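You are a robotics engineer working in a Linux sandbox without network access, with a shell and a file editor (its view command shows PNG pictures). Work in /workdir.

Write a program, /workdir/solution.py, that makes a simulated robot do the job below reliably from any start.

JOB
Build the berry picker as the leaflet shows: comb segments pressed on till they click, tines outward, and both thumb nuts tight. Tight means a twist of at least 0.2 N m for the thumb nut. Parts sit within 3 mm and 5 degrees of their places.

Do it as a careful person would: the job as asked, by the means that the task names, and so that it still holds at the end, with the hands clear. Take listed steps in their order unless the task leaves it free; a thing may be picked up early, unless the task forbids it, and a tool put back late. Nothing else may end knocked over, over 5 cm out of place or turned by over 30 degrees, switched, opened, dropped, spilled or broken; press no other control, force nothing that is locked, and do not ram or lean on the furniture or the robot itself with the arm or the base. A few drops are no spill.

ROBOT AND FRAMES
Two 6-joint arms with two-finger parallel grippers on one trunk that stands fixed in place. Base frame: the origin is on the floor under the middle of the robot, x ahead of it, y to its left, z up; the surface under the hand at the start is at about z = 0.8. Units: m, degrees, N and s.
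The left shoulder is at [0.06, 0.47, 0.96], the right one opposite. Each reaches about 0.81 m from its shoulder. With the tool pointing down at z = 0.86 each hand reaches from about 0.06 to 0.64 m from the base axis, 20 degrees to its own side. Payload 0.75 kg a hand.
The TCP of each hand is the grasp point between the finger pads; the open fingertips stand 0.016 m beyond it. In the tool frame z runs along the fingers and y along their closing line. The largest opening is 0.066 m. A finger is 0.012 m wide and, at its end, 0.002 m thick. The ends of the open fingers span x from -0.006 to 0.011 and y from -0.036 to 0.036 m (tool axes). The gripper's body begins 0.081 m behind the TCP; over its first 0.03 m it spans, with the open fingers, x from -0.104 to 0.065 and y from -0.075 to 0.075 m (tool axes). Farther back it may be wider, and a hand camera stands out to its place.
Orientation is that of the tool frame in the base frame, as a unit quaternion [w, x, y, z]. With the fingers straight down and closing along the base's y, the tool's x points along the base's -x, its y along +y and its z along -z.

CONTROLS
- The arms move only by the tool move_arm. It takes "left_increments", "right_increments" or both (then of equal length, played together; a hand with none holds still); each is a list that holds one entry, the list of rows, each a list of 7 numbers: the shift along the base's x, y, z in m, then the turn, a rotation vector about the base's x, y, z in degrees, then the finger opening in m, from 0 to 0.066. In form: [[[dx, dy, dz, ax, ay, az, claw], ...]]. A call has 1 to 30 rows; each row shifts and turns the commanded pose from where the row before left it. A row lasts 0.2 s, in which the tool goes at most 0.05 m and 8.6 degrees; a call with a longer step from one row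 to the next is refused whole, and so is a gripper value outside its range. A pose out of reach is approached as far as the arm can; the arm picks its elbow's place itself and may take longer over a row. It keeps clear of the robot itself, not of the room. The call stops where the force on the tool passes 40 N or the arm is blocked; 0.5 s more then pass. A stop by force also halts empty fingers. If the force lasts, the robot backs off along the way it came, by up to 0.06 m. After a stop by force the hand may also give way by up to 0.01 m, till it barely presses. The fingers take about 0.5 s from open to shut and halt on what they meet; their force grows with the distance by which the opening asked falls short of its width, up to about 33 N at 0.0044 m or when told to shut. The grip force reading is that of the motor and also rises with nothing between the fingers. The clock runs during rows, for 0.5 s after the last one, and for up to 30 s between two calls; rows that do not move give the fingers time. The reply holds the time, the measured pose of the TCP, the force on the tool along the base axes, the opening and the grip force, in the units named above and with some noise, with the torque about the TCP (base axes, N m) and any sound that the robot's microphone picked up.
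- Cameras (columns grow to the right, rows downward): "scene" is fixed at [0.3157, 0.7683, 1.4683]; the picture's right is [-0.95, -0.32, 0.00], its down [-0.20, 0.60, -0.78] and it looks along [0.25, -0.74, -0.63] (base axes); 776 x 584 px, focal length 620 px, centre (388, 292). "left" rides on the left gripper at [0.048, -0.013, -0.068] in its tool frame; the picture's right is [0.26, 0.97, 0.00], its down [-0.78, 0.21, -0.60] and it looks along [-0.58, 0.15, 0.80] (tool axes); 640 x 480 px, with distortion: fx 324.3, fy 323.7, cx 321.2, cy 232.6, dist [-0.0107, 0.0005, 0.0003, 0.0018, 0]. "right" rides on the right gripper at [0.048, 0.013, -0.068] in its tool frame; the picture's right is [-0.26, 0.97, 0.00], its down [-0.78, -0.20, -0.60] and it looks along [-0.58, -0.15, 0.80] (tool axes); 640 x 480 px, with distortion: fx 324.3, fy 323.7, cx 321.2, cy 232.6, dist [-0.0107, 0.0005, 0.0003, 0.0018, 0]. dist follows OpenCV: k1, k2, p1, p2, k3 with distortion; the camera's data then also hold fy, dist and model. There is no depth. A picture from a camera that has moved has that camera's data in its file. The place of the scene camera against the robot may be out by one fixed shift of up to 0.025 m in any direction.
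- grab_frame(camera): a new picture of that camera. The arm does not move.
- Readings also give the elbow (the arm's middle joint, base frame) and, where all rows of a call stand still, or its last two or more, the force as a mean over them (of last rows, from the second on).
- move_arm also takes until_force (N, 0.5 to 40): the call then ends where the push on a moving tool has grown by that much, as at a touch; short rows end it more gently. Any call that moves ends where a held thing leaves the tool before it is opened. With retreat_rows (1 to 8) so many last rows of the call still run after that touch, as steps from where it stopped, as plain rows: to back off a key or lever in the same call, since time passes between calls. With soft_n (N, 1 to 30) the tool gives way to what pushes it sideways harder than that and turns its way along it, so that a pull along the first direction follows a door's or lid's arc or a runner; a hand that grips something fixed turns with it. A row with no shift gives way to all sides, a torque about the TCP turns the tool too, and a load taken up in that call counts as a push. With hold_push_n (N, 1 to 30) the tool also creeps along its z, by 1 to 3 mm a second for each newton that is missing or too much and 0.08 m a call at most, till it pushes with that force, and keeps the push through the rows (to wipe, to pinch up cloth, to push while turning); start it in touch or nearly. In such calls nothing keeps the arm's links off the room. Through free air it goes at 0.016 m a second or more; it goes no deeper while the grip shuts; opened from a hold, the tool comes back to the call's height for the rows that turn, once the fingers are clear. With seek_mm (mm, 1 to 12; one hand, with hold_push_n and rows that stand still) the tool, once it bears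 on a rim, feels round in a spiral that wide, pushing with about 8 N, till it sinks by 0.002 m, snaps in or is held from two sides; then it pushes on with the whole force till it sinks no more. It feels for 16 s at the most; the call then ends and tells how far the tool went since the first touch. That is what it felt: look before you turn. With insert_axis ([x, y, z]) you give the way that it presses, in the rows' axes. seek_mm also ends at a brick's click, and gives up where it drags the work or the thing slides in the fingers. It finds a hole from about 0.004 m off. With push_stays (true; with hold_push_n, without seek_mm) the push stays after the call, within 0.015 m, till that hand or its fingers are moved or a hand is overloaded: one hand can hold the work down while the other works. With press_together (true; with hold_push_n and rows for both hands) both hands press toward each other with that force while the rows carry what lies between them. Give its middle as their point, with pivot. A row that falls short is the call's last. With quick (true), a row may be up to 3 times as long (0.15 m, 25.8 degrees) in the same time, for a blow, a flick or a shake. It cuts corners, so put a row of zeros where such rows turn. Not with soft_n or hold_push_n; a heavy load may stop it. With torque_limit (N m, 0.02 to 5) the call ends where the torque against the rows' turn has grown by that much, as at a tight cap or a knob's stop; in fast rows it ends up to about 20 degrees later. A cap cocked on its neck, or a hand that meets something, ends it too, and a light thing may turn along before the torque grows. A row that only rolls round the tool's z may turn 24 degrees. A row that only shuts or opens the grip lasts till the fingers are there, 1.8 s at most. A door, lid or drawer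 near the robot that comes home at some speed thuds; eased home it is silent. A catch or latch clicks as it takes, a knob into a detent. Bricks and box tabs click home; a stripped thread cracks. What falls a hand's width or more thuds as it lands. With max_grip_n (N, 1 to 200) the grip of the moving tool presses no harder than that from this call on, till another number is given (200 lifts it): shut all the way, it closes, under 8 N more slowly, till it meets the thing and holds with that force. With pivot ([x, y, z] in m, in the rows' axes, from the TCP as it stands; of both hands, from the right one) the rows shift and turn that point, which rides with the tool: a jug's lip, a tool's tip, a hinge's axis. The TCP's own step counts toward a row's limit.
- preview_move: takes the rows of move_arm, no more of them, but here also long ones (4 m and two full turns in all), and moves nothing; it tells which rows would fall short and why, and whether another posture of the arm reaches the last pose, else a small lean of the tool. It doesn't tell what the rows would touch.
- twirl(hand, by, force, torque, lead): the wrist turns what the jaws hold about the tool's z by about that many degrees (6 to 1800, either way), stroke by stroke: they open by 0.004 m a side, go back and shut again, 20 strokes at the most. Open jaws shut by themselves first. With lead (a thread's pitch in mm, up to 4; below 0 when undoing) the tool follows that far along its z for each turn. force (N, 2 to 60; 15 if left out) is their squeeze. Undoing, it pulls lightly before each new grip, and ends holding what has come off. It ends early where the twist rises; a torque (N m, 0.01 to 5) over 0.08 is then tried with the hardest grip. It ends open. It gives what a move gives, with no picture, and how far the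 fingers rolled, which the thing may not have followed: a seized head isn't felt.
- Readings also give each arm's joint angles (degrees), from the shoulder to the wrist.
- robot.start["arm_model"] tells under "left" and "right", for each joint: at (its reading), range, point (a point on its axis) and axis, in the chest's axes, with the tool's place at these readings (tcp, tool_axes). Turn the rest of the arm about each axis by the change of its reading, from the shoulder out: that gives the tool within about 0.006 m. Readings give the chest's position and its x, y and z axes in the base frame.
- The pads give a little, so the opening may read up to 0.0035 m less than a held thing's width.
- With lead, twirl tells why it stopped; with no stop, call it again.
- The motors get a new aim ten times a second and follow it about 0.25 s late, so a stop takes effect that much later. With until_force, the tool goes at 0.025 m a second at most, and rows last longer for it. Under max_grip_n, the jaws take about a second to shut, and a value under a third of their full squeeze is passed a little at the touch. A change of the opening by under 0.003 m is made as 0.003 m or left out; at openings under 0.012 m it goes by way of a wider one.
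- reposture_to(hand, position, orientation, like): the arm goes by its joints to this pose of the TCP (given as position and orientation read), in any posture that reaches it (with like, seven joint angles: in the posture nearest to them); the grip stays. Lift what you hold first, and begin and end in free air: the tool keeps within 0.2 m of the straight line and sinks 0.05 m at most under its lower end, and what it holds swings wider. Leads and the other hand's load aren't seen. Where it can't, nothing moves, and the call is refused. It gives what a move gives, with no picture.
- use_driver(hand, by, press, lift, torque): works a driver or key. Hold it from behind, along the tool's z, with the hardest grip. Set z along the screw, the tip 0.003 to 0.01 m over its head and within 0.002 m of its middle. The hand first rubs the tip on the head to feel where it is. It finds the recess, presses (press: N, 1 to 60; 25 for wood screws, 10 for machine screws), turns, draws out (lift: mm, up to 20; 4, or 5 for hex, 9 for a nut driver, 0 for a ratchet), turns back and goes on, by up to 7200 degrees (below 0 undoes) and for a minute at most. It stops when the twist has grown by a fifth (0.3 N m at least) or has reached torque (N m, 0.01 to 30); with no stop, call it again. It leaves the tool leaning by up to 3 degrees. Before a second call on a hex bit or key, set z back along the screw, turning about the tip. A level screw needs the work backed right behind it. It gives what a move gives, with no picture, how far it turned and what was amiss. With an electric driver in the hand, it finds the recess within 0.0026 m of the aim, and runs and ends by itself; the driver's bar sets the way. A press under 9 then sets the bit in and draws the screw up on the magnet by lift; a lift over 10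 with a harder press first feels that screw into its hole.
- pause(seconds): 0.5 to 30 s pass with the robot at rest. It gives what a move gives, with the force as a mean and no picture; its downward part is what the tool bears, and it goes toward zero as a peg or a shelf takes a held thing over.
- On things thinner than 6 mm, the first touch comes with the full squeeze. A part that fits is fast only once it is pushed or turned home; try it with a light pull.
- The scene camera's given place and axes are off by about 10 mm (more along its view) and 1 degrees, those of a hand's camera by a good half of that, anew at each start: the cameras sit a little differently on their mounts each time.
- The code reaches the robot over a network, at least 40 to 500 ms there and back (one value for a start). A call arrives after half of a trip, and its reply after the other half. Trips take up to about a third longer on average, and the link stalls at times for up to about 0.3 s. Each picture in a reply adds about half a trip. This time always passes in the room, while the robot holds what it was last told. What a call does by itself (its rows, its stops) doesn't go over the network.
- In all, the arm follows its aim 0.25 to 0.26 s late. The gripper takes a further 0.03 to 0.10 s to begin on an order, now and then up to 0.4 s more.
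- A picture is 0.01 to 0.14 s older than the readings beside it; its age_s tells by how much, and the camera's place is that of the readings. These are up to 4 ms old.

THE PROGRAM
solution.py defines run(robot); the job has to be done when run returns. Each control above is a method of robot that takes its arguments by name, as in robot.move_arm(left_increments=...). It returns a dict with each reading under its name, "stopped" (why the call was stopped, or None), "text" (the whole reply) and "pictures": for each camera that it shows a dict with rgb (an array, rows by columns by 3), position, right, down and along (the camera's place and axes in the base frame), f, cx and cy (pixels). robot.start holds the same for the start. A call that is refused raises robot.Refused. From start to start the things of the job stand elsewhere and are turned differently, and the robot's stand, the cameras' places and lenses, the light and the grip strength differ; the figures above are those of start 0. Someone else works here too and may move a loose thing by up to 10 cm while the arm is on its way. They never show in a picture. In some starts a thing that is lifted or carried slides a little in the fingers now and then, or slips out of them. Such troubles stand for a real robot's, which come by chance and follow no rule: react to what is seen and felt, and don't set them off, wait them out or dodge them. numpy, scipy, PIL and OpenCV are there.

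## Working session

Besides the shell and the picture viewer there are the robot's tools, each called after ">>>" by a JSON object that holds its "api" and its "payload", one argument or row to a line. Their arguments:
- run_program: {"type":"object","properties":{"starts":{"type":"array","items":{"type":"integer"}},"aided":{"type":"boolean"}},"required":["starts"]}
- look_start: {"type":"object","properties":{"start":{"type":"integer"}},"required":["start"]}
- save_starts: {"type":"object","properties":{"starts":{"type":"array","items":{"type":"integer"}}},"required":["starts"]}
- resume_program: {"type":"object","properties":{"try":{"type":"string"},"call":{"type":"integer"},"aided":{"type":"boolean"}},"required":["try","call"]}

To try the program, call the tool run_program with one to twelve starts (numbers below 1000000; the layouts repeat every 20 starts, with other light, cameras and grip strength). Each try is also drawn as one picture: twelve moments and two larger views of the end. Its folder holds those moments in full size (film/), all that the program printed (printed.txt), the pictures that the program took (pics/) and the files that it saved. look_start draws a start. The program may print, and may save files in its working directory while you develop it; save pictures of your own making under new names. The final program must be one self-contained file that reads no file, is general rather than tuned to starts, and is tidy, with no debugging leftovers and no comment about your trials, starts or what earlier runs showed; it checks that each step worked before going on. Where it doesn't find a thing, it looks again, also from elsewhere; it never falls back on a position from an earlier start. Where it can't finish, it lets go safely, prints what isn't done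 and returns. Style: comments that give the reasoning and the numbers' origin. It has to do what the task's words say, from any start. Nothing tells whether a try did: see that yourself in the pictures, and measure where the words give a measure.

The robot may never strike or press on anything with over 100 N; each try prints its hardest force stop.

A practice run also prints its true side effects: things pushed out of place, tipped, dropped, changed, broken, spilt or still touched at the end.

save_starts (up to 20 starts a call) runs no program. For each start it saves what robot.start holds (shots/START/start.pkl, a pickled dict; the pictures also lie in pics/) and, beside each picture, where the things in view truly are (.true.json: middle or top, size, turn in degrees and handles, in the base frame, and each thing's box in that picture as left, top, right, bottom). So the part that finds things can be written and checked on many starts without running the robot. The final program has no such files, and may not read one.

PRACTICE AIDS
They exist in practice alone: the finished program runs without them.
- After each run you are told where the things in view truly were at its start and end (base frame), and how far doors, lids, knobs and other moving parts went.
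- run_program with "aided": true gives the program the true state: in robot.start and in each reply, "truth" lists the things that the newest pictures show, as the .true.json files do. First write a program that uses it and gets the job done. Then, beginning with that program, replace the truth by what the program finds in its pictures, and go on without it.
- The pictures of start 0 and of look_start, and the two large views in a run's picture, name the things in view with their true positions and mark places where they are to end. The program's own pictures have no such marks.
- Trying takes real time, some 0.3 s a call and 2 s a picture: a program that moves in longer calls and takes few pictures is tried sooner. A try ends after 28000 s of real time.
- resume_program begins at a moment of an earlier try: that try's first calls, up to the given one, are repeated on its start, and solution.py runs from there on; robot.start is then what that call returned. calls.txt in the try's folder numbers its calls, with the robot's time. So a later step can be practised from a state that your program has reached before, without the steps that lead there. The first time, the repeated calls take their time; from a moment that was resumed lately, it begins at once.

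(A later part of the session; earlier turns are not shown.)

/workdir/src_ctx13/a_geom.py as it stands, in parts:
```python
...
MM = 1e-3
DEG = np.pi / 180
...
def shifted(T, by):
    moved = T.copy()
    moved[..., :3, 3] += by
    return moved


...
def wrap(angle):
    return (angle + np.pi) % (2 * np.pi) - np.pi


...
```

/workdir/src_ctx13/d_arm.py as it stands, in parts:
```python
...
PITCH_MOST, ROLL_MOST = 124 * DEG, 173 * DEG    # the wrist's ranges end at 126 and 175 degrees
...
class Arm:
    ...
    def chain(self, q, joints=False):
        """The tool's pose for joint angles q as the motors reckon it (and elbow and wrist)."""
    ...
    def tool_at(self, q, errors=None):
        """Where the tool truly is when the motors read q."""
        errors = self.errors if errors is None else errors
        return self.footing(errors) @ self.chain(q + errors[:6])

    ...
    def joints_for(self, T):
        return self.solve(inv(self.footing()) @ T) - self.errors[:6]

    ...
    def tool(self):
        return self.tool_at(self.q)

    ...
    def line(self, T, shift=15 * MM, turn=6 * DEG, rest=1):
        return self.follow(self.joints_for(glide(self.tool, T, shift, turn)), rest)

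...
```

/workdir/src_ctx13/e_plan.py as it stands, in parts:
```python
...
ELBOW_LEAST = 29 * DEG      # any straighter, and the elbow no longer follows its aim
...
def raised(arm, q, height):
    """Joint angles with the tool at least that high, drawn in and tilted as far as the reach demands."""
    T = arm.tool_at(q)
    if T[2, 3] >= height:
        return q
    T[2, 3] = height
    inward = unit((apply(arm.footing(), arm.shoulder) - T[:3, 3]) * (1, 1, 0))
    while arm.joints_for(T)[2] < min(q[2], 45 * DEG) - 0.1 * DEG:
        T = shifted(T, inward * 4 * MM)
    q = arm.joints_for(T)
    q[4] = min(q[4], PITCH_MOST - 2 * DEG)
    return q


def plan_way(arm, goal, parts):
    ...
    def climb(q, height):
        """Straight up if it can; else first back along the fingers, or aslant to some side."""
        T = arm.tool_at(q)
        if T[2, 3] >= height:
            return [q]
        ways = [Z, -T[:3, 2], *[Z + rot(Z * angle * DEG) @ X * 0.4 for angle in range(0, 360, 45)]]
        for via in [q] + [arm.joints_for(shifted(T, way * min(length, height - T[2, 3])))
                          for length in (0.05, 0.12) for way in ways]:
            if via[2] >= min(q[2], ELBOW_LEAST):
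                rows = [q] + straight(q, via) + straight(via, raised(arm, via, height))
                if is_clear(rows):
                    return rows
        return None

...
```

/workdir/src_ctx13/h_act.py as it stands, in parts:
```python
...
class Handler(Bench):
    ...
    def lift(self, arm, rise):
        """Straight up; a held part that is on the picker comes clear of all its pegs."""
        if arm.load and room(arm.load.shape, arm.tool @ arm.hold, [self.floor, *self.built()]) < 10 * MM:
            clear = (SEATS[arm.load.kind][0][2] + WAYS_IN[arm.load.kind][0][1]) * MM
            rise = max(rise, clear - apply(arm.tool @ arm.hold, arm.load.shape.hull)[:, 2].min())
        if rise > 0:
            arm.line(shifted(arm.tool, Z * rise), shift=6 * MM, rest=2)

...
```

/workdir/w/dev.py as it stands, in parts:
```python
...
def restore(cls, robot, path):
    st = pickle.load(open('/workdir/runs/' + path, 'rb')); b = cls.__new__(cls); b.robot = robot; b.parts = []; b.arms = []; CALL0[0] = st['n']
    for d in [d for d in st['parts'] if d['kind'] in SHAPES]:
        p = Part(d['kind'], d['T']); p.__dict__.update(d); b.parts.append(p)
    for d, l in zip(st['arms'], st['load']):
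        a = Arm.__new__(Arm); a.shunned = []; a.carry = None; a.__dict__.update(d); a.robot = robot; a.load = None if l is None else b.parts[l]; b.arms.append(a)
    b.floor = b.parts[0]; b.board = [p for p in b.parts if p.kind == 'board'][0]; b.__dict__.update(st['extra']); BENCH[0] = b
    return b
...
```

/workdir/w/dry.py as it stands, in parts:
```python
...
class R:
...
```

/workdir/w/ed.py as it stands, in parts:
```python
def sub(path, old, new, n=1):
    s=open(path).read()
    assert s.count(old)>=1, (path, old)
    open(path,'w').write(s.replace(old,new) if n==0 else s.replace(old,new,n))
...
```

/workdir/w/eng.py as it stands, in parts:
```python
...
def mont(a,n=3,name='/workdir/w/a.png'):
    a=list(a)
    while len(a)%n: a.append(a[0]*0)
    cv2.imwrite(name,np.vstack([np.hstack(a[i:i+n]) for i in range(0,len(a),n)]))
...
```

```bash
cd /workdir && for s in 208 210 212; do echo "== $s"; grep -E "DRAW OUT|RESULT|PUSHED|STOPPED|REFUSED|END|Trace|DROP|^carry|Trying|   gap" runs/044_start$s/log.txt | cut -c1-200; done; for s in 215 219; do echo "== $s"; sed -n '/STEP gate/,$p' runs/044_start$s/log.txt | grep -E "DRAW OUT|RESULT|PUSHED|STOPPED|REFUSED|END|Trace|DROP|^carry|Trying|   gap|^found gate|^TRUE" | sed -E "s/^TRUE.*(\('gate'[^)]*\)).*(\('back wall[^)]*\)).*/TRUE \1 \2/" | cut -c1-200; done
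```

```text
== 208
carry comb left 11.6 lean 0 [0.05 0.12 0.  ] [-0.07  0.15  0.  ]
   gap 0.0 0.012
RESULT tine TROUBLE the comb segment is not between the fingers
carry side left 1.7 lean 15 [0.08 0.28 0.01] [0.   0.06 0.01]
   gap 0.0119 0.013000000000000001
carry side left 0.0 lean 0 [0.08 0.22 0.01] [-0.07  0.17  0.  ]
   gap 0.0119 0.013000000000000001
carry side right 2.6 lean 15 [-0.07  0.16  0.  ] [ 0.   -0.07  0.01]
   gap 0.0125 0.013000000000000001
carry gate right 0.1 lean 5 [ 0.08 -0.25  0.01] [-0.03 -0.    0.02]
   gap 0.0061 0.0078
WILL DROP ['right', 17, 0.016]
DROPPED ON PURPOSE
Trying again: the gate has slipped out of the fingers
DRAW OUT gate right [ -37.2  -161.48    2.5 ] [92.17 24.7   0.  ]
   PUSHED TO [  51.01 -132.42   -0.61] [-16.1, -8.6, 5.6]
DRAW OUT gate right [ 171.71 -115.      2.5 ] [-61.73 -16.54   0.  ]
   PUSHED TO [ 112.15 -134.19   -0.61] [13.9, 7.2, 0.1]
STOPPED time_s: 489.6 | right hand out of reach, approached as far as the arm can: row 4 (row 4: joint 6 at its end (1 is at the shoulder); short by 0.011 m and 6.0 degrees) [-2.0, -4.1, -8.1]
Trying again: the right arm was stopped on its way
carry gate right 1.5 lean 165 [ 0.06 -0.17  0.  ] [ 0.02 -0.01  0.07]
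   gap 0.0508 0.0519
== 210
carry comb left 11.2 lean 0 [ 0.01  0.18 -0.  ] [-0.06  0.15  0.  ]
   gap 0.0112 0.012
RESULT tine ok
carry nut right 0.0 lean 0 [-0.1  -0.02 -0.  ] [-0.07 -0.12  0.  ]
   gap 0.0245 0.026000000000000002
carry comb left 0.0 lean 0 [-0.11  0.07 -0.  ] [0.   0.12 0.  ]
   gap 0.0215 0.022
carry side left 0.8 lean 10 [0.08 0.22 0.01] [0.   0.06 0.01]
   gap 0.012 0.013000000000000001
carry side left 0.0 lean 0 [0.08 0.28 0.01] [-0.09  0.09  0.  ]
   gap 0.012 0.013000000000000001
carry side right 3.0 lean 20 [-0.09  0.09  0.  ] [-0.02 -0.07  0.01]
   gap 0.0125 0.013000000000000001
carry gate right 2.3 lean 20 [ 0.08 -0.25  0.01] [-0.05 -0.01  0.02]
   gap 0.006 0.0078
WILL DROP ['right', 8, 0.016]
DROPPED ON PURPOSE
Trying again: the gate has slipped out of the fingers
carry gate right 2.6 lean -20 [ 0.08 -0.25  0.01] [-0.05 -0.01  0.02]
   gap 0.0065 0.0078
== 212
carry comb left 11.7 lean 10 [-0.1   0.22 -0.  ] [0.01 0.12 0.  ]
   gap 0.0113 0.012
RESULT tine ok
carry nut right 0.0 lean 0 [-0.11  0.03 -0.  ] [-0.07 -0.12  0.  ]
   gap 0.0246 0.026000000000000002
carry side left 2.8 lean 15 [0.08 0.28 0.01] [0.   0.06 0.01]
   gap 0.0122 0.013000000000000001
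carry side left 0.1 lean 5 [0.08 0.22 0.01] [-0.16  0.15  0.  ]
   gap 0.012 0.013000000000000001
carry side right 1.1 lean 15 [-0.16  0.15  0.  ] [-0.02 -0.06  0.01]
   gap 0.012 0.013000000000000001
carry gate right 0.4 lean 5 [ 0.08 -0.25  0.01] [-0.06  0.    0.02]
   gap 0.006 0.0078
WILL DROP ['right', 4, 0.016]
DROPPED ON PURPOSE
Trying again: the gate has slipped out of the fingers
carry gate right 0.4 lean 5 [ 0.08 -0.25  0.01] [-0.06  0.    0.02]
   gap 0.0046 0.0078
== 215
carry gate right 2.3 lean 20 [ 0.08 -0.25  0.01] [-0.07 -0.04  0.02]
   gap 0.0061 0.0078
WILL DROP ['right', 17, 0.016]
DROPPED ON PURPOSE
Trying again: the gate has slipped out of the fingers
TRUE [('bar', 64.0, -133.0, 14.0, 30.0, 0), ('side', -44.0, 19.0, 41.0, -89.0, 0), ('side', -42.0, -103.0, 41.0, -91.0, 0), ('back', 130.0, -250.0, 37.0, -90.0, 0), ('gate', -49.0, -133.0, 52.0, -63.0
Trying again: no gate can be brought to its place
TRUE ('gate', -49.0, -133.0, 52.0, -63.0, 102) ('back wall block', 105.0, -250.0, 9.0, -90.0, 0)
Trying again: no gate can be brought to its place
TRUE ('gate', -49.0, -133.0, 52.0, -63.0, 102) ('back wall block', 105.0, -250.0, 9.0, -90.0, 0)
Trying again: no gate can be brought to its place
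TRUE ('gate', -49.0, -133.0, 52.0, -63.0, 102) ('back wall block', 105.0, -250.0, 9.0, -90.0, 0)
Trying again: no gate can be brought to its place
TRUE ('gate', -49.0, -133.0, 52.0, -63.0, 102) ('back wall block', 105.0, -250.0, 9.0, -90.0, 0)
Trying again: no gate can be brought to its place
TRUE ('gate', -49.0, -133.0, 52.0, -63.0, 102) ('back wall block', 105.0, -250.0, 9.0, -90.0, 0)
Trying again: no gate can be brought to its place
TRUE ('gate', -49.0, -133.0, 52.0, -63.0, 102) ('back wall block', 105.0, -250.0, 9.0, -90.0, 0)
Trying again: no gate can be brought to its place
TRUE ('gate', -49.0, -133.0, 52.0, -63.0, 102) ('back wall block', 105.0, -250.0, 9.0, -90.0, 0)
END too many troubles
== 219
carry gate right 0.1 lean 5 [ 0.08 -0.25  0.01] [-0.03 -0.    0.02]
   gap 0.0052 0.0078
WILL DROP ['right', 6, 0.015]
DROPPED ON PURPOSE
Trying again: the gate has slipped out of the fingers
TRUE ('gate', 101.0, -251.0, 27.0, -90.0, 70) ('back wall block', 104.0, -250.0, 9.0, -90.0, 0)
found gate 0.67 [ 119. -245.    6.] 180 0
found gate 0.64 [  77. -250.   21.] 0 85
found gate 0.69 [  76. -251.   22.] -1 82
DRAW OUT gate right [ 100.07 -250.76   29.42] [-37.85 -21.85   0.  ]
   PUSHED TO [  61.67 -273.11   23.58] [11.6, 5.7, -3.1]
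found gate 0.82 [  77. -251.   22.] -1 81
found gate 0.79 [  76. -251.   21.] -2 82
DRAW OUT gate right [ 100.19 -251.45   29.1 ] [-56.21  15.06   0.  ]
   PUSHED TO [  43.25 -235.95   25.9 ] [11.9, 5.4, -3.8]
found gate 0.78 [  76. -251.   20.] -1 79
found gate 0.74 [  76. -251.   21.] -2 81
DRAW OUT gate right [ 100.03 -251.08   28.95] [-44.64  11.96   0.  ]
   PUSHED TO [  52.88 -238.08   22.76] [12.1, 4.6, -2.3]
found gate 0.79 [  77. -250.   20.] -1 79
found gate 0.74 [  77. -251.   20.] -2 81
DRAW OUT gate right [ 100.35 -251.     28.28] [-32.83 -32.83   0.  ]
   PUSHED TO [  66.86 -284.35   23.16] [11.9, 5.3, -2.1]
found gate 0.81 [  76. -252.   20.] -1 79
found gate 0.75 [  77. -252.   20.] 0 74
DRAW OUT gate right [  99.92 -251.97   31.45] [-30.21  30.21   0.  ]
   PUSHED TO [  68.53 -219.63   22.7 ] [15.3, 7.9, -2.5]
found gate 0.86 [  77. -251.   20.] 0 73
found gate 0.93 [  78. -251.   19.] 0 71
Trying again: the gate gets no nearer to its place
TRUE ('gate', 101.0, -251.0, 27.0, -90.0, 70) ('back wall block', 104.0, -250.0, 9.0, -90.0, 0)
DRAW OUT gate right [ 100.22 -251.58   31.64] [-41.3   23.84   0.  ]
   PUSHED TO [  58.21 -225.46   24.61] [15.7, 6.0, -2.0]
found gate 0.85 [  78. -251.   19.] 0 71
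found gate 0.91 [  78. -251.   18.] 0 70
DRAW OUT gate right [ 100.17 -250.95   31.36] [-31.75  31.75   0.  ]
   PUSHED TO [  67.04 -217.61   24.23] [15.8, 5.9, -1.6]
found gate 0.84 [  78. -250.   18.] -1 70
found gate 0.92 [  78. -250.   18.] 0 70
DRAW OUT gate right [ 100.24 -250.12   31.12] [-37.09  21.41   0.  ]
   PUSHED TO [  63.88 -227.81   24.21] [15.0, 5.7, -2.9]
found gate 0.86 [  78. -250.   18.] 0 69
found gate 0.93 [  78. -250.   18.] 0 69
DRAW OUT gate right [ 100.18 -249.9    31.16] [-33.29  33.29   0.  ]
   PUSHED TO [  68.34 -214.28   24.28] [16.0, 6.1, -2.9]
found gate 0.92 [  78. -248.   19.] -1 70
found gate 0.91 [  78. -248.   18.] 0 70
DRAW OUT gate right [ 100.28 -248.64   31.28] [-32.9 -32.9   0. ]
   PUSHED TO [  68.05 -282.93   24.31] [14.5, 5.3, -2.8]
found gate 0.89 [  78. -250.   18.] -1 70
found gate 0.93 [  78. -250.   18.] 0 70
Trying again: the gate gets no nearer to its place
TRUE ('gate', 101.0, -250.0, 27.0, -90.0, 70) ('back wall block', 104.0, -250.0, 9.0, -90.0, 0)
found gate 0.57 [  76. -251.   19.] -2 87
found gate 0.62 [  76. -250.   21.] -2 82
DRAW OUT gate right [  99.76 -249.95   29.4 ] [-35.5  35.5   0. ]
   PUSHED TO [  62.99 -213.04   21.27] [13.0, 7.0, -2.9]
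found gate 0.79 [  76. -249.   21.] 0 80
found gate 0.75 [  76. -248.   21.] -1 82
DRAW OUT gate right [ 100.01 -248.5    29.07] [-35.22 -35.22   0.  ]
   PUSHED TO [  64.99 -283.54   24.05] [11.5, 6.1, -2.3]
found gate 0.83 [  76. -250.   21.] -1 80
found gate 0.77 [  76. -250.   21.] -1 82
DRAW OUT gate right [  99.96 -249.94   28.96] [-37.65  21.73   0.  ]
   PUSHED TO [  60.66 -226.58   24.09] [12.0, 5.5, -3.3]
found gate 0.83 [  77. -250.   22.] 0 80
found gate 0.75 [  76. -249.   21.] -1 81
DRAW OUT gate right [ 100.1  -249.64   28.94] [-37.07  21.4    0.  ]
   PUSHED TO [  61.83 -226.     23.85] [12.3, 6.0, -3.8]
found gate 0.80 [  76. -250.   21.] -1 80
found gate 0.76 [  76. -249.   21.] -1 81
DRAW OUT gate right [  99.98 -249.41   29.05] [-41.32  11.07   0.  ]
   PUSHED TO [  56.3  -236.5    22.88] [13.0, 5.2, -2.3]
found gate 0.81 [  77. -249.   22.] -1 80
found gate 0.78 [  77. -249.   21.] -1 81
Trying again: the gate gets no nearer to its place
TRUE ('gate', 101.0, -250.0, 27.0, -90.0, 70) ('back wall block', 104.0, -250.0, 9.0, -90.0, 0)
DRAW OUT gate right [ 100.31 -249.77   29.25] [-54.26  14.54   0.  ]
   PUSHED TO [  45.09 -233.03   22.75] [12.2, 5.3, -2.4]
found gate 0.81 [  77. -249.   20.] -1 79
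found gate 0.76 [  77. -249.   20.] -1 81
DRAW OUT gate right [ 100.54 -249.64   28.81] [-36.97  36.97   0.  ]
   PUSHED TO [  61.39 -211.48   23.04] [12.9, 6.2, -2.4]
found gate 0.83 [  77. -249.   21.] 0 79
found gate 0.75 [  77. -249.   22.] 0 80
DRAW OUT gate right [ 100.68 -249.06   30.12] [-49.89  28.81   0.  ]
   PUSHED TO [  48.88 -218.82   22.61] [11.6, 4.7, -2.8]
found gate 0.83 [  76. -249.   21.] 0 79
found gate 0.71 [  77. -248.   20.] -1 81
DRAW OUT gate right [ 100.26 -248.48   28.71] [-43.03  11.53   0.  ]
   PUSHED TO [  55.49 -236.19   22.78] [12.9, 5.3, -2.5]
found gate 0.81 [  77. -249.   21.] -1 79
found gate 0.76 [  77. -248.   21.] -1 80
DRAW OUT gate right [ 100.73 -248.14   30.14] [-29.86 -29.86   0.  ]
   PUSHED TO [  68.97 -277.31   22.85] [12.1, 5.1, -1.3]
found gate 0.83 [  77. -250.   22.] 0 78
found gate 0.78 [  77. -250.   21.] -1 81
Trying again: the gate gets no nearer to its place
TRUE ('gate', 101.0, -250.0, 27.0, -91.0, 70) ('back wall block', 104.0, -250.0, 9.0, -91.0, 0)
DRAW OUT gate right [ 100.7  -250.33   29.31] [-27.22  47.14   0.  ]
   PUSHED TO [  69.9  -201.48   22.69] [13.3, 6.4, -2.1]
found gate 0.79 [  77. -249.   22.] -1 79
found gate 0.75 [  77. -249.   21.] -2 81
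DRAW OUT gate right [ 100.55 -249.08   28.73] [-51.47   0.     0.  ]
   PUSHED TO [  46.76 -247.23   24.51] [11.8, 4.7, -2.5]
found gate 0.79 [  76. -249.   21.] -1 80
found gate 0.76 [  76. -249.   21.] -2 81
DRAW OUT gate right [  64.27 -258.46   20.47] [51.79 13.88  0.  ]
   PUSHED TO [ 112.29 -245.26   18.9 ] [-14.6, -5.6, 7.4]
found gate 0.62 [ 127. -236.    5.] 0 89
found gate 0.59 [ 148. -257.    6.] 0 0
Trying again: no gate can be brought to its place
TRUE ('gate', 135.0, -239.0, 27.0, -91.0, 70) ('back wall block', 138.0, -241.0, 9.0, -91.0, 0)
found gate 0.74 [ 113. -240.    4.] 1 88
found gate 0.67 [ 111. -239.   20.] -1 79
DRAW OUT gate right [ 134.9  -304.81    2.5 ] [ 0.   71.11  0.  ]
   PUSHED TO [ 142.07 -254.27    1.11] [-9.1, -9.7, 7.4]
found gate 0.88 [ 116. -186.    5.] 5 79
found gate 0.50 [ 115. -190.   16.] -4 78
carry gate right 2.7 lean -10 [ 0.11 -0.19  0.02] [0.02 0.   0.07]
Trying again: the gate is not met by the fingers as it should be
TRUE ('gate', 139.0, -189.0, 29.0, -90.0, 72) ('back wall block', 141.0, -199.0, 11.0, -90.0, 2)
found gate 0.93 [ 114. -190.   18.] 0 70
found gate 0.89 [ 115. -189.   18.] 0 70
carry gate right 3.7 lean 10 [ 0.11 -0.19  0.02] [0.02 0.   0.07]
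Trying again: the gate is not met by the fingers as it should be
TRUE ('gate', 141.0, -188.0, 30.0, -90.0, 73) ('back wall block', 142.0, -199.0, 11.0, -90.0, 4)
END too many troubles
```

```bash
cd /workdir && echo 201; grep -n "carry back" -A28 runs/044_start201/log.txt | cut -c1-330; echo 208; grep -n "^carry comb" -A14 runs/044_start208/log.txt | cut -c1-260; grep -n "STOPPED" -B12 -A6 runs/044_start208/log.txt | cut -c1-260; for s in 210 212 215 219; do grep -m1 -n "^carry comb" -A8 runs/044_start$s/log.txt | cut -c1-200; done
```

```text
201
293:carry back right 0.4 lean 5 [ 0.13 -0.25  0.01] [ 0.13 -0.25  0.01]
294-  [pic 64 call 207]
295-   fit back 0.91 n91/91 [-0.   0.  -0.3  0.   0.   0.1]
296-  [pic 65 call 209]
297-   fit back 0.71 n93/93 [-0.3 -0.1 -0.4  0.   0.   0. ]
298-   hover [-0.49  0.68 -1.46 -0.3  -0.1   0.2 ]
299-   at part [ 0.07 -0.63 -0.1   0.01 -0.07  0.15]
300-   gap 0.0108 0.012
301-  [pic 66 call 215]
302-   fit held back 0.66 n98/98 [-0.3 -0.2 -0.1 -0.1  0.5  0. ]
303-STOPPED time_s: 627.2 | stops so far: 1, the hardest at 40 N | stopped in row 9 (right hand): the force on the tool passed its limit at 40 N (the readings are from after the stop); the commanded pose is now the measured one [10.2, 4.6, 7.8]
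304-RESULT back TROUBLE the right arm was stopped on its way
305-TRUE [('bar', -16.0, -270.0, 10.0, -89.0, 90), ('side', 80.0, 280.0, 37.0, -90.0, 0), ('side', 80.0, 220.0, 37.0, -90.0, 0), ('back', 17.0, -131.0, 11.0, -84.0, 84), ('gate', 28.0, -145.0, 3.0, -88.0, 87), ('lid', -90.0, -280.0, 25.0, -90.0, 0), ('comb', -81.0, 352.0, 9.0, -90.0, 0), ('comb', -81.0, 304.0, 9.0, -90.0, 0), ('
306-CHECKPOINT 221 trouble 06:40:03 cpu 197 t 250.9 628.2
307-STOPPED time_s: 631.2 | stops so far: 2, the hardest at 40 N | stopped in row 4 (right hand): the force on the tool passed its limit at 40 N (the readings are from after the stop); the commanded pose is now the measured one [18.6, 10.8, 12.5]
308-While clearing the hands: the right arm was stopped on its way
309-.
310-.
311-.
208
99:carry comb left 11.6 lean 0 [0.05 0.12 0.  ] [-0.07  0.15  0.  ]
100-  [pic 18 call 43]
101-   fit comb 0.60 n85/151 [ 0.4  0.3  0.3  0.  -0.1  0. ]
102-  [pic 19 call 45]
103-   fit comb 0.61 n84/150 [-0.1  0.1  0.1  0.  -0.1  0.3]
104-   hover [ 0.02 -0.26 -2.02  0.11 -0.13  0.2 ]
105-   at part [-1.12 -0.37 -3.04  0.45 -0.24 -0.25]
106-   gap 0.0 0.012
107-RESULT tine TROUBLE the comb segment is not between the fingers
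108-TRUE [('bar', 0.0, -317.0, 14.0, 78.0, 0), ('side', 80.0, 280.0, 37.0, -90.0, 0), ('side', 80.0, 220.0, 37.0, -90.0, 0), ('back', 130.0, -250.0, 37.0, -90.0, 0), ('gate', 80.0, -250.0, 32.0, -90.0, 0), ('lid', -104.0, -318.0, 25.0, -85.0, 0), ('comb', -80.
109-CHECKPOINT 52 trouble 06:27:31 cpu 38 t 134.5 119.5
110-  [pic 20 call 55]
111-  [pic 21 call 57]
112-  [pic 22 call 59]
113-         cand comb 0.48 0.58 [ 53. 116.  -0.] 0
309-         cand gate 0.84 0.80 [  60. -171.    1.] 88
310-         cand gate 0.64 0.36 [  55. -119.    3.] 91
311-         cand gate 0.60 0.36 [  55. -119.    1.] 89
312-         cand gate 0.59 0.36 [  58. -119.    4.] 91
313-found gate 1.20 [  60. -171.    1.] 95 88
314-      no gate 1.20 [  60. -171.    2.] 95 90
315-      no gate 0.78 [  55. -119.    3.] -84 91
316-      no gate 0.74 [  55. -119.    1.] -84 89
317-      no gate 0.73 [  58. -119.    4.] -89 91
318-      no gate 0.66 [  62. -125.   -0.] 96 1
319-      no gate 0.61 [  46. -123.   -0.] 95 0
320-  [pic 66 call 216]
321:STOPPED time_s: 489.6 | right hand out of reach, approached as far as the arm can: row 4 (row 4: joint 6 at its end (1 is at the shoulder); short by 0.011 m and 6.0 degrees) [-2.0, -4.1, -8.1]
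322-Trying again: the right arm was stopped on its way
323-TRUE [('bar', 0.0, -317.0, 14.0, 78.0, 0), ('side', 17.0, 62.0, 41.0, -83.0, 0), ('side', 32.0, -61.0, 41.0, -83.0, 0), ('back', 129.0, -251.0, 37.0, -91.0, 0), ('gate', 57.0, -145.0, 3.0, -175.0, 87), ('lid', -104.0, -318.0, 25.0, -85.0, 0), ('comb', -80.
324-CHECKPOINT 219 trouble 06:36:23 cpu 114 t 267.3 490.6
325-carry gate right 1.5 lean 165 [ 0.06 -0.17  0.  ] [ 0.02 -0.01  0.07]
326-  [pic 67 call 223]
327-   fit gate 0.99 n85/85 [-0.1  1.  -0.  -0.  -0.9  0.5]
101:carry comb left 11.2 lean 0 [ 0.01  0.18 -0.  ] [-0.06  0.15  0.  ]
102-  [pic 18 call 44]
103-   fit comb 0.60 n84/154 [ 0.1 -0.5 -0.1  0.   0.   0.4]
104-  [pic 19 call 46]
105-   fit comb 0.64 n83/155 [ 0.2  0.3 -0.7  0.   0.1 -0.1]
106-   hover [ 0.44 -0.19 -1.21  0.21  0.33 -0.05]
107-   at part [-0.28 -0.29  0.09 -0.15 -0.05 -0.08]
108-   gap 0.0112 0.012
109-  [pic 20 call 53]
117:carry comb left 11.7 lean 10 [-0.1   0.22 -0.  ] [0.01 0.12 0.  ]
118-  [pic 18 call 43]
119-   fit comb 0.61 n84/151 [-0.4 -0.2 -0.2 -0.1 -0.   1.2]
120-  [pic 19 call 45]
121-   fit comb 0.59 n84/146 [ 0.3 -0.  -0.3 -0.1 -0.1  0. ]
122-   hover [-0.5  -0.83 -1.19  0.57 -0.07  0.05]
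123-   at part [ 0.14  0.3   0.29 -0.41  0.02  0.05]
124-   gap 0.0113 0.012
125-  [pic 20 call 52]
99:carry comb left 11.2 lean 0 [-0.17  0.06 -0.  ] [-0.06  0.12  0.  ]
100-  [pic 18 call 43]
101-   fit comb 0.48 n50/126 [-0.3  0.6  0.2 -0.  -0.  -0.1]
102-  [pic 19 call 45]
103-   fit comb 0.45 n48/124 [ 0.4 -0.   0.1 -0.  -0.  -0.2]
104-   hover [ 0.21  0.29 -1.18 -0.26 -0.32 -0.14]
105-   at part [0.6  0.03 1.08 0.18 0.22 0.  ]
106-   gap 0.0112 0.012
107-  [pic 20 call 52]
97:carry comb left 11.2 lean 0 [-0.18  0.05 -0.  ] [-0.07  0.12  0.  ]
98-  [pic 18 call 44]
99-   fit comb 0.53 n114/186 [ 0.2  0.5 -0.4  0.1 -0.   0.3]
100-  [pic 19 call 46]
101-   fit comb 0.58 n91/163 [ 0.4  0.1  0.4  0.2  0.  -0.2]
102-   hover [ 0.22 -0.89 -1.01  0.21  0.    0.03]
103-   at part [ 0.06 -0.18 -0.32 -0.17  0.07  0.13]
104-   gap 0.0113 0.012
105-  [pic 20 call 53]
```

View /workdir/runs/044_start201/film.png

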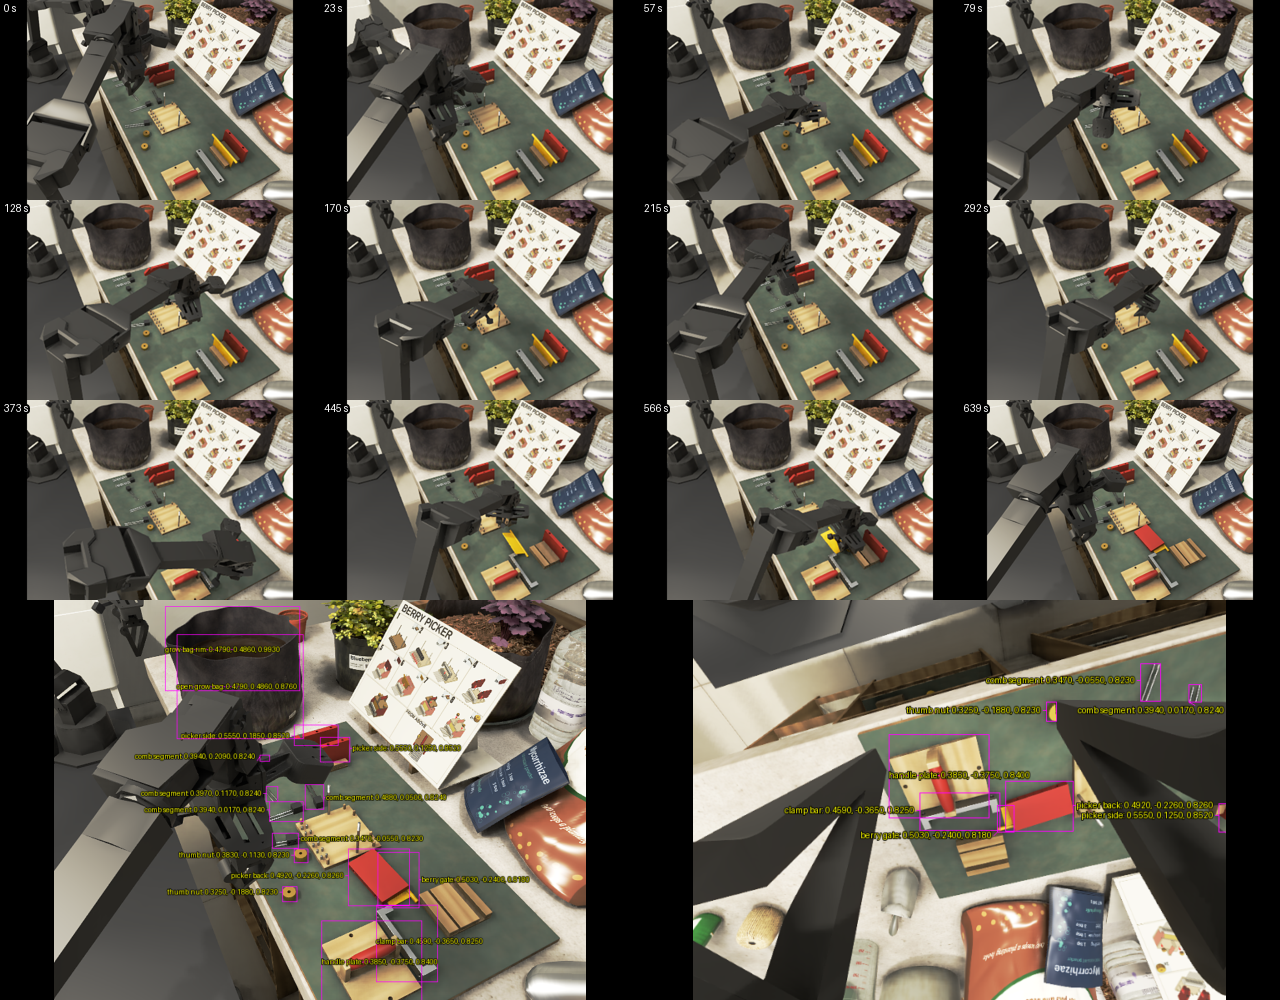

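```bash
cd /workdir && ls runs/044_start201 | head -30; tail -12 runs/044_start201/calls.txt | cut -c1-400; cat w/eng.py | head -40; cat w/t71.py
```

```text
calls.txt
ck_221.pkl
ck_41.pkl
film
film.png
log.txt
pics
pics00.pkl
pics01.pkl
printed.txt
solution.py
215 615.6 s grab_frame
216 620.6 s move_arm
217 621.9 s move_arm
218 624.8 s move_arm
219 627.2 s move_arm
220 628.2 s reposture_to
221 628.4 s grab_frame
222 629.8 s move_arm
223 631.2 s move_arm
224 632.2 s reposture_to
225 633.6 s move_arm
226 639.0 s move_arm
import glob,os,pickle
for f in sorted(glob.glob('/workdir/src/[a-x]_*.py')): exec(compile(open(f).read(),f,'exec'))
np.set_printoptions(precision=2,suppress=True,linewidth=200)
def draw(pic,items,scale=2,crop=None,img=None):
    im=cv2.resize(pic.rgb[:,:,::-1].astype(np.uint8),None,fx=scale,fy=scale,interpolation=cv2.INTER_CUBIC)
    allp=[]
    for k,(sh,T) in enumerate(items):
        keep,pts,px,n,rim=visible_edges(pic,sh,T,[x for j,x in enumerate(items) if j!=k])
        allp.append(px)
        for p,nn,r in zip(px,n,rim):
            q=(p+0.5)*scale-0.5;t=nn[::-1]*(1,-1)*2
            cv2.line(im,tuple(((q-t)*16).astype(int)),tuple(((q+t)*16).astype(int)),(255,255,0) if r else (255,0,255),1,cv2.LINE_AA,4)
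    if crop is not None:
        allp=np.vstack(allp[:1]); c=(allp.min(0)+allp.max(0))/2*scale if len(allp) else np.array([320,240])*scale
        x=int(np.clip(c[0]-crop[0]/2,0,im.shape[1]-crop[0]));y=int(np.clip(c[1]-crop[1]/2,0,im.shape[0]-crop[1]))
        im=im[y:y+crop[1],x:x+crop[0]]
    return im
def mont(a,n=3,name='/workdir/w/a.png'):
    a=list(a)
    while len(a)%n: a.append(a[0]*0)
    cv2.imwrite(name,np.vstack([np.hstack(a[i:i+n]) for i in range(0,len(a),n)]))
exec(compile(open('/workdir/w/dev.py').read(),'/workdir/w/dev.py','exec')); plain_photo=_photo
from dry import *
for f in sys.argv[1:]:
  for seed in range(2):
    r=R();b=restore(Dry,r,f);b.log=[];b.lifts=0;t0=time.time();b.chance=np.random.default_rng(seed)
    for a in b.arms: a.q=a.park;a.shunned=[]
    for p in b.loose():
        p.lost=False
        if rest_of(p).quarters:
            kind=p.kind
            if not seed: print(f,p.kind,(p.T[:3,3]/MM).round(),round(tilt_of(p.T)/DEG))
    for attempt in range(2):
        try: b.fill_seat(kind,b.free_seats(kind)[0]);break
        except Trouble as e:
            b.log.append('!!%s!!'%e)
            for a in b.arms: a.load=None
    print('   ',' '.join(b.log),round(time.time()-t0),flush=True)
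```

```bash
cd /workdir/w && cat dry.py && cat > t80.py <<'E'
from dry import *
r=R();b=restore(Dry,r,'044_start201/ck_221.pkl')
a=b.arms[1]; print(a.q/DEG, a.chain(a.q)[:3,3], a.chain(a.q)[:3,2], a.reply['text'][:900], a.load)
print(a.tool[:3,3]); print(b.arms[0].q/DEG, b.arms[0].chain(b.arms[0].q)[:3,3])
print([(p.kind,(p.T[:3,3]/MM).round()) for p in b.parts])
E
python t80.py
```

```text
# plan-only dry run over layouts
from eng import *
import eng,sys,time,pickle
class R:
    pass
class Dry(Builder):
    def travel(s,arm,q):
        if plan_way(arm,q,s.besides()) is None: s.log.append('NOWAY')
        arm.q=q
    def take_hold(s,part,c):
        arm=c.arm;tool=c.start@c.grasp.T;arm.grip=arm.gap=OPEN
        s.go(arm,raised(arm,arm.joints_for(tool),tool[2,3]+.055))
        arm.load=part;arm.carry=c;arm.hold=inv(c.grasp.T);arm.gap=c.grasp.width;arm.grip=0;arm.q=arm.joints_for(tool)
        s.log.append('%s%s%.0f'%(part.kind[:3:2],arm.name[0].upper(),c.cost));s.lifts+=1
    def lift(s,arm,rise): arm.q=arm.joints_for(shifted(arm.tool,Z*rise))
    def touch(s,arm,tool,corner): arm.q=arm.joints_for(tool);arm.gap=arm.grip=0;s.t0=tool;s.log.append('DRAW%s'%(apply(tool,corner)/MM).round())
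    def find_again(s,p):
        a=min(s.arms,key=lambda a:a.tool[2,3]);w=(a.end[:3,3]-s.t0[:3,3])*(1,1,0);w-=unit(w)*.012;p.T=shifted(p.T,w);s.log.append(str((w[:2]/MM).round()))
    def sight_load(s,*a): return True
    def sight_floor(s,*a): return s.floor.T
    def inspect(s,*a): pass
    def let_go(s,arm): arm.gap=arm.grip=arm.gap+.01;s.lift(arm,.04)
    def drag(s,arm,way):
        T=shifted(arm.tool,way);s.log.append('[drag %.0f%s]'%(np.linalg.norm(way)/MM,'' if min(arm_room(arm,q,.02,[p for p in s.besides() if p.seat is None and p.kind not in('floor','gate')]) for q in arm.joints_for(glide(arm.tool,T)))>.004 else ' HIT'));arm.q=arm.joints_for(T);return pose(way)
    def put_down(s,arm,T,anyhow=False):
        s.check_reach(arm,T@inv(arm.hold));s.go(arm,arm.joints_for(shifted(T@inv(arm.hold),Z*.03)));arm.load.T=T;arm.load=None;s.log[-1]+='>'
    def build_in(s,arm,place):
        p=arm.load;seat=arm.carry.seat;F=s.floor.T;s.check_reach(arm,F@seat@inv(arm.hold))
        s.go(arm,arm.joints_for(way_in(p.kind,F@place)[0]@inv(place)@seat@inv(arm.hold)))
        arm.q=arm.joints_for(F@seat@inv(arm.hold))
eng.say=lambda *a:None
Arm.photo=Arm.relax=lambda s:None
Arm.push=lambda *a:None
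def _b(s,p,*a): s.q=p[-1];s.end=s.tool
Arm.line=lambda *a,**k:None
Arm.bear_along=_b
def dry(i):
    r=R();r.start=pickle.load(open(f'/workdir/shots/{i}/start.pkl','rb'));b=Dry(r);F=true_layout(b,i);b.log=[];b.lifts=0
    for a in b.arms: a.base=inv(F);a.q=a.park
    return b
if __name__=='__main__':
  for i in map(int,sys.argv[1].split(',')):
    b=dry(i);t0=time.time()
    for kind in SEATS:
        for seat in b.free_seats(kind):
            try: b.fill_seat(kind,seat)
            except Trouble as e:
                b.log.append('!!%s!!'%e)
                for a in b.arms: a.load=None
    for n in b.built():
        if n.kind=='nut':
            p=plan_strokes(b.arms,b.floor.T@pose(np.r_[n.seat[:2,3],.0815]),b.besides(n));b.log.append('%s%d/%.0f'%(p[0].name[0],p[1].lean,(p[2]-p[3])/DEG) if p else 'NOTURN')
    print(i,b.lifts,' '.join(b.log),round(time.time()-t0),flush=True)
[ 24.38  55.22  15.16  20.76 115.15 110.58] [ 0.53 -0.19  0.99] [-0.24  0.24 -0.94] time_s: 628.2
left_position: [0.2198, 0.3293, 1.1188]
left_orientation: [-0.002, -0.001, 1.0, 0.001]
left_wrist_force: [-0.3, -0.4, 0.0]
left_moment: [0.15, -0.01, 0.0]
left_finger_gap: 0.0659
left_gripper_force: 0.0
left_joint angles: [41.4, -26.2, 0.0, 104.1, 0.1, 102.5, 41.4]
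left_elbow: [0.0009, 0.522, 1.2549]
right_position: [0.5254, -0.1886, 0.9949]
right_orientation: [-0.172, 0.621, 0.764, 0.02]
right_wrist_force: [0.6, 0.3, -5.3]
right_moment: [-0.02, 0.12, -0.04]
right_finger_gap: 0.0659
right_gripper_force: 0.0
right_joint angles: [24.4, 58.4, 0.0, 8.8, 21.4, 118.1, 111.8]
right_elbow: [0.3209, -0.3521, 1.0659]
chest position: [0.0, 0.0001, 0.9601]
chest axes: [[1.0, 0.0, 0.0], [0.0, 1.0, 0.0], [0.0, 0.0, 1.0]]
stops so far: 1, the hardest at 40 N None
[ 0.05 -0.09  0.18]
[ 41.36 -26.31 104.08   0.08 102.32  41.49] [0.22 0.33 1.12]
[('floor', array([0., 0., 0.])), ('board', array([20.,  1.,  0.])), ('surroundings', array([20.,  1.,  0.])), ('rack', array([ 130., -250.,   -0.])), ('nut', array([-150.,  -94.,   -0.])), ('side', array([ 80., 220.,   6.])), ('rack', array([ 90., 219.,   0.])), ('lid', array([ -90., -281.,   -1.])), ('side', array([ 80., 281.,   6.])), ('rack', array([ 90., 281.,   0.])), ('rack', array([  80., -250.,   -0.])), ('comb', array([-82., 250.,  -0.])), ('comb', array([-42., 112.,  -0.])), ('comb', array([  9., 107.,  -0.])), ('comb', array([-42., 352.,  -0.])), ('comb', array([-42., 304.,  -0.])), ('nut', array([-92., -18.,  -0.])), ('comb', array([-92.,  22.,   7.])), ('bar', array([   0., -270.,    9.])), ('gate', array([   3., -146.,    1.]))]
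```

```bash
cd /workdir/w && cat > t81.py <<'E'
from dry import *
r=R();b=restore(Dry,r,'044_start208/ck_219.pkl')
a=b.arms[1]; print(a.q/DEG)
P=[]
for fn in sorted(glob.glob('/workdir/runs/044_start208/pics*.pkl')):
    f=open(fn,'rb')
    while 1:
        try:P.append(pickle.load(f))
        except EOFError:break
q=P[66]['q'];print(q/DEG, a.tool_at(q)[:3,3])
for h in (.06,.085,.11,.135,.16,.2,.25): print(h,raised(a,q,h)/DEG)
s=pickle.load(open('/workdir/shots/0/start.pkl','rb'));print(s['arm_model']['right']['range'])
ims=[cv2.imdecode(P[i]['rgb'],1)[...,::-1] for i in (18,19,20)]
mont([np.ascontiguousarray(i) for i in ims],3)
E
python t81.py; grep -h "at part" /workdir/runs/04[234]_*/log.txt | sed 's/.*\[//;s/\]//' | awk '{print $3}' | sort -n | awk '{a[NR]=$1} END{print NR,a[1],a[2],a[3],a[4],a[int(NR*.05)],a[int(NR/2)],a[int(NR*.95)],a[NR]}'
```

```text
[ 18.26   5.28 113.93  41.21  38.25 171.28]
[ 18.38   9.19 117.1   48.68  32.6  166.32] [ 0.02 -0.21  0.09]
0.06 [ 18.38   9.19 117.1   48.68  32.6  166.32]
0.085 [ 18.38   9.19 117.1   48.68  32.6  166.32]
0.11 [ 18.38   7.52 115.95  45.34  34.62 170.2 ]
0.135 [  18.39    5.06  113.74   40.74   38.17 -184.29]
0.16 [  18.4     2.95  111.15   37.06   41.95 -179.68]
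0.2 [  18.41    0.37  106.23   32.63   48.3  -173.7 ]
0.25 [  18.42   -1.52   98.72   28.83   56.59 -167.86]
[[-175.0, 175.0], [-104.0, 70.0], [0.0, 0.0], [2.0, 178.0], [-175.0, 175.0], [-105.0, 126.0], [-175.0, 175.0]]
301 -21.73 -21.25 -3.04 -2.23 -0.75 -0.01 1.08 3.41
```

View /workdir/w/a.png

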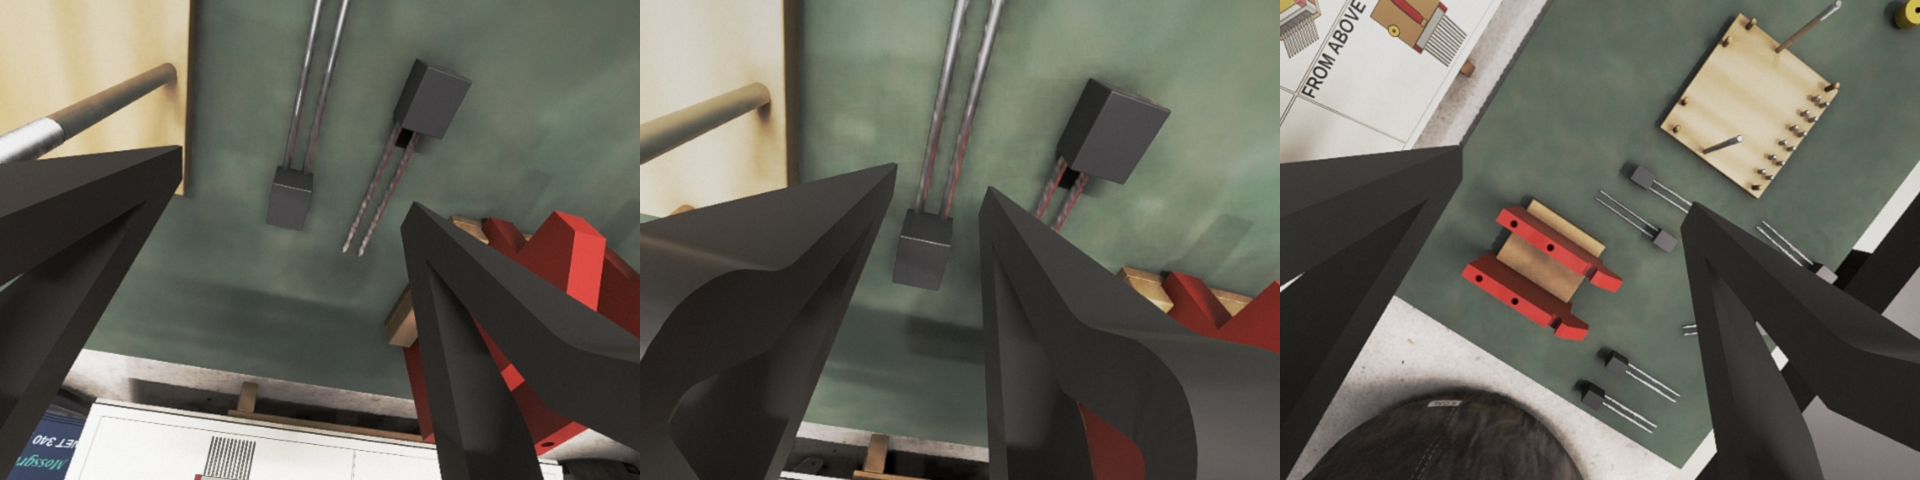

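```bash
cd /workdir/w && cat ed.py && cat > e80.py <<'E'
from ed import *
sub(E,'''    q = arm.joints_for(T)
    q[4] = min(q[4], PITCH_MOST - 2 * DEG)
    return q
''','''    up = arm.joints_for(T)
    up[4] = min(up[4], PITCH_MOST - 2 * DEG)
    up[5] = np.clip(q[5] + wrap(up[5] - q[5]), 3 * DEG - ROLL_MOST, ROLL_MOST - 3 * DEG)
    return up
''')
sub(E,'''drawn in and tilted as far as the reach demands''','''drawn in and turned as far as the reach demands''')
sub(E,'''            if via[2] >= min(q[2], ELBOW_LEAST):''','''            if via[2] >= min(q[2], ELBOW_LEAST) and abs(q[5] + wrap(via[5] - q[5])) < max(abs(q[5]) + DEG, ROLL_MOST):''')
sub(H,'''        """Straight up; a held part that is on the picker comes clear of all its pegs."""''','''        """Straight up, as far as the arm reaches; a held part that is on the picker comes clear of its pegs."""''')
sub(H,'''        if rise > 0:
            arm.line(shifted(arm.tool, Z * rise), shift=6 * MM, rest=2)''','''        while rise > 0 and arm.joints_for(shifted(arm.tool, Z * rise))[2] < ELBOW_LEAST - 8 * DEG:
            rise -= 3 * MM
        if rise > 0:
            arm.line(shifted(arm.tool, Z * rise), shift=6 * MM, rest=2)''')
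E
python e80.py && python t81.py | head -9; nproc; (for l in 0,1,2,3,4 5,6,7,8,9 10,11,12,13,14 15,16,17,18,19; do OMP_NUM_THREADS=1 timeout 560 python dry.py $l & done; wait)
```

```text
def sub(path, old, new, n=1):
    s=open(path).read()
    assert s.count(old)>=1, (path, old)
    open(path,'w').write(s.replace(old,new) if n==0 else s.replace(old,new,n))
def span(path, a, b, new):
    s=open(path).read(); i=s.index(a); j=s.index(b,i) if b else len(s)
    open(path,'w').write(s[:i]+new+s[j:])
A,B,C,CZ,D,E,F,G,H=['/workdir/src/%s.py'%n for n in 'a_geom b_shape c_pic c_zparts d_arm e_plan f_find g_bench h_act'.split()]
I='/workdir/src/i_job.py'
[ 18.26   5.28 113.93  41.21  38.25 171.28]
[ 18.38   9.19 117.1   48.68  32.6  166.32] [ 0.02 -0.21  0.09]
0.06 [ 18.38   9.19 117.1   48.68  32.6  166.32]
0.085 [ 18.38   9.19 117.1   48.68  32.6  166.32]
0.11 [ 18.38   7.52 115.95  45.34  34.62 170.  ]
0.135 [ 18.39   5.06 113.74  40.74  38.17 170.  ]
0.16 [ 18.4    2.95 111.15  37.06  41.95 170.  ]
0.2 [ 18.41   0.37 106.23  32.63  48.3  170.  ]
0.25 [ 18.42  -1.52  98.72  28.83  56.59 170.  ]
2
0 15 cmL0 [drag 43] cmL1 cmL1 cmL1 cmL1 !!no hand can look there!! brR0 sdL1 sdL0> sdR3 bcR1> bcL3 gtR1 ldR2 ntR3 ntR1 l-10/150 r-5/180 35
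15 17 brR1> ntR0> cmL0 [drag 72] cmL1 cmL1 cmL1 cmL1 cmL1 brR0 sdL0 sdL7 bcR3> bcL2 gtR1 ldR3 ntR4 ntR0 r-5/180 l0/180 35
10 17 ntR0> cmL0 [drag 43] cmL1 cmL1 cmL1 cmR3 cmL4 brR0 sdL1 sdL0> sdR3 bcR1> bcL3 gtR1 ldR2 ntR3 ntR0 l-10/150 r-5/180 42
16 16 ntR0> cmR0 cmL1 cmL1 cmL1 cmL2 cmL3 brR0 sdL1 sdL0> sdR1 bcR3 gtR0 ldR1 ntR2 ntR0 l-20/135 r0/180 29
1 18 ntR0> cmR0 cmR5 [drag 53] cmL2 cmR2 cmL0> cmR1 cmL0> cmR1 brR0 sdL2 sdL1> sdR1 bcR2 gtR0 ldR0 ntR1 ntR0 r-20/105 r0/180 36
5 19 cmR0 cmL6 [drag 97] cmL1 cmL3 cmL0> cmL3 cmL8> cmR1 brR0 sdL2 sdL3> sdR2 gtR0 [drag 35] bcR3 gtR0 ldR1 ntR1 ntL1> ntR2 l-20/105 r0/180 73
11 18 ntL0> cmR0 cmL1 cmL1 cmL1 cmL2 cmL1> cmR1 brR0 sdL1 sdL0> sdR1 bcR3 gtR0 ldR1 ntL1 ntL0> ntR0 r0/180 l-20/135 41
2 16 ntR0> cmL0 cmR1 cmL1 cmL1 cmL2 cmL3 brR0 sdL1 sdL0> sdR1 bcR3 gtR0 ldR1 ntL1 ntR0 r0/180 l-20/135 23
17 16 cmL0 [drag 43] cmL1 cmL1 cmL1 cmL2 cmL5 brR0 sdL1 sdL0> sdR3 bcR1> bcL3 gtR1 ldR2 ntR3 ntR0 r-5/180 l-10/150 35
6 16 cmL0 [drag 43] cmL1 cmL1 cmL1 cmL1 cmL0> cmL1 brR0 sdL0 sdL5 bcR0> bcL1 gtR1 ldR3 ntL1 ntR0 l0/180 r-5/180 27
12 17 ntR0> cmL0 [drag 36] cmL1 cmL1 cmL2 cmL2 cmL0> cmR1 brR0 sdL2 sdL0> sdR2 bcR6 gtR0 ldR1 ntR2 ntR0 l-20/105 r0/180 26
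3 17 ntL0> cmL0 cmR1 cmL1 cmL1 cmL3 cmL2> cmR1 brR0 sdL1 sdL0> sdR0 bcR3 gtR0 ldR1 ntL1 ntR0 r0/180 l-20/135 27
18 16 cmR0 cmL1 cmL1 cmL1 cmL2 cmL0> cmR1 brR0 sdL1 sdL0> sdR1 bcR3 gtR0 ldR1 ntR2 ntR0 r0/180 l-20/135 29
7 17 cmL0 cmL1 cmL1 cmL1 cmL2 cmL1> cmL1 brR0 sdL0 sdL0> sdR1 bcR0> bcL2 gtR1 ldR3 ntL0 ntR0 r-5/180 l0/180 32
13 16 cmL0 [drag 43] cmL1 cmL1 cmL1 cmL1 cmL6> cmL1 brR0 sdL0 sdL5 bcR0> bcL1 gtR1 ldR3 ntL0 ntR0 l0/180 r-5/180 32
19 16 cmL0 cmR1 cmL1 cmL2 cmL2 cmL0> cmR1 brR0 sdL1 sdL0> sdR1 bcR3 gtR0 ldR1 ntL1 ntR0 l-20/135 r0/180 28
4 18 ntL0> cmL0 cmL1 cmL1 cmL2 cmL0> cmR1 cmL1> cmR1 brR0 sdL1 sdL0> sdR1 bcR3 gtR0 ldR1 ntL1 ntR0 l-20/135 r0/180 38
8 16 cmL0 cmL1 cmL1 cmL1 cmL2 cmL0> cmR1 brR0 sdL1 sdL0> sdR1 bcR3 gtR0 ldR1 ntR2 ntR0 l-20/135 r0/180 28
14 16 cmR0 cmR1 [drag 87] cmL2 cmR2 cmL3 cmL0> cmR1 brR0 sdL3 sdL2> sdR0 bcR1 gtR0 ldR0 ntR1 ntR0 r-15/105 r0/180 22
9 15 cmL0 cmR1 cmL1 cmL1 cmL2 cmL1> cmR1 brR0 sdL1 sdL0> sdR1 bcR3 gtR0 ldR1 ntR2 !!no hand can look there!! l-20/135 8
```

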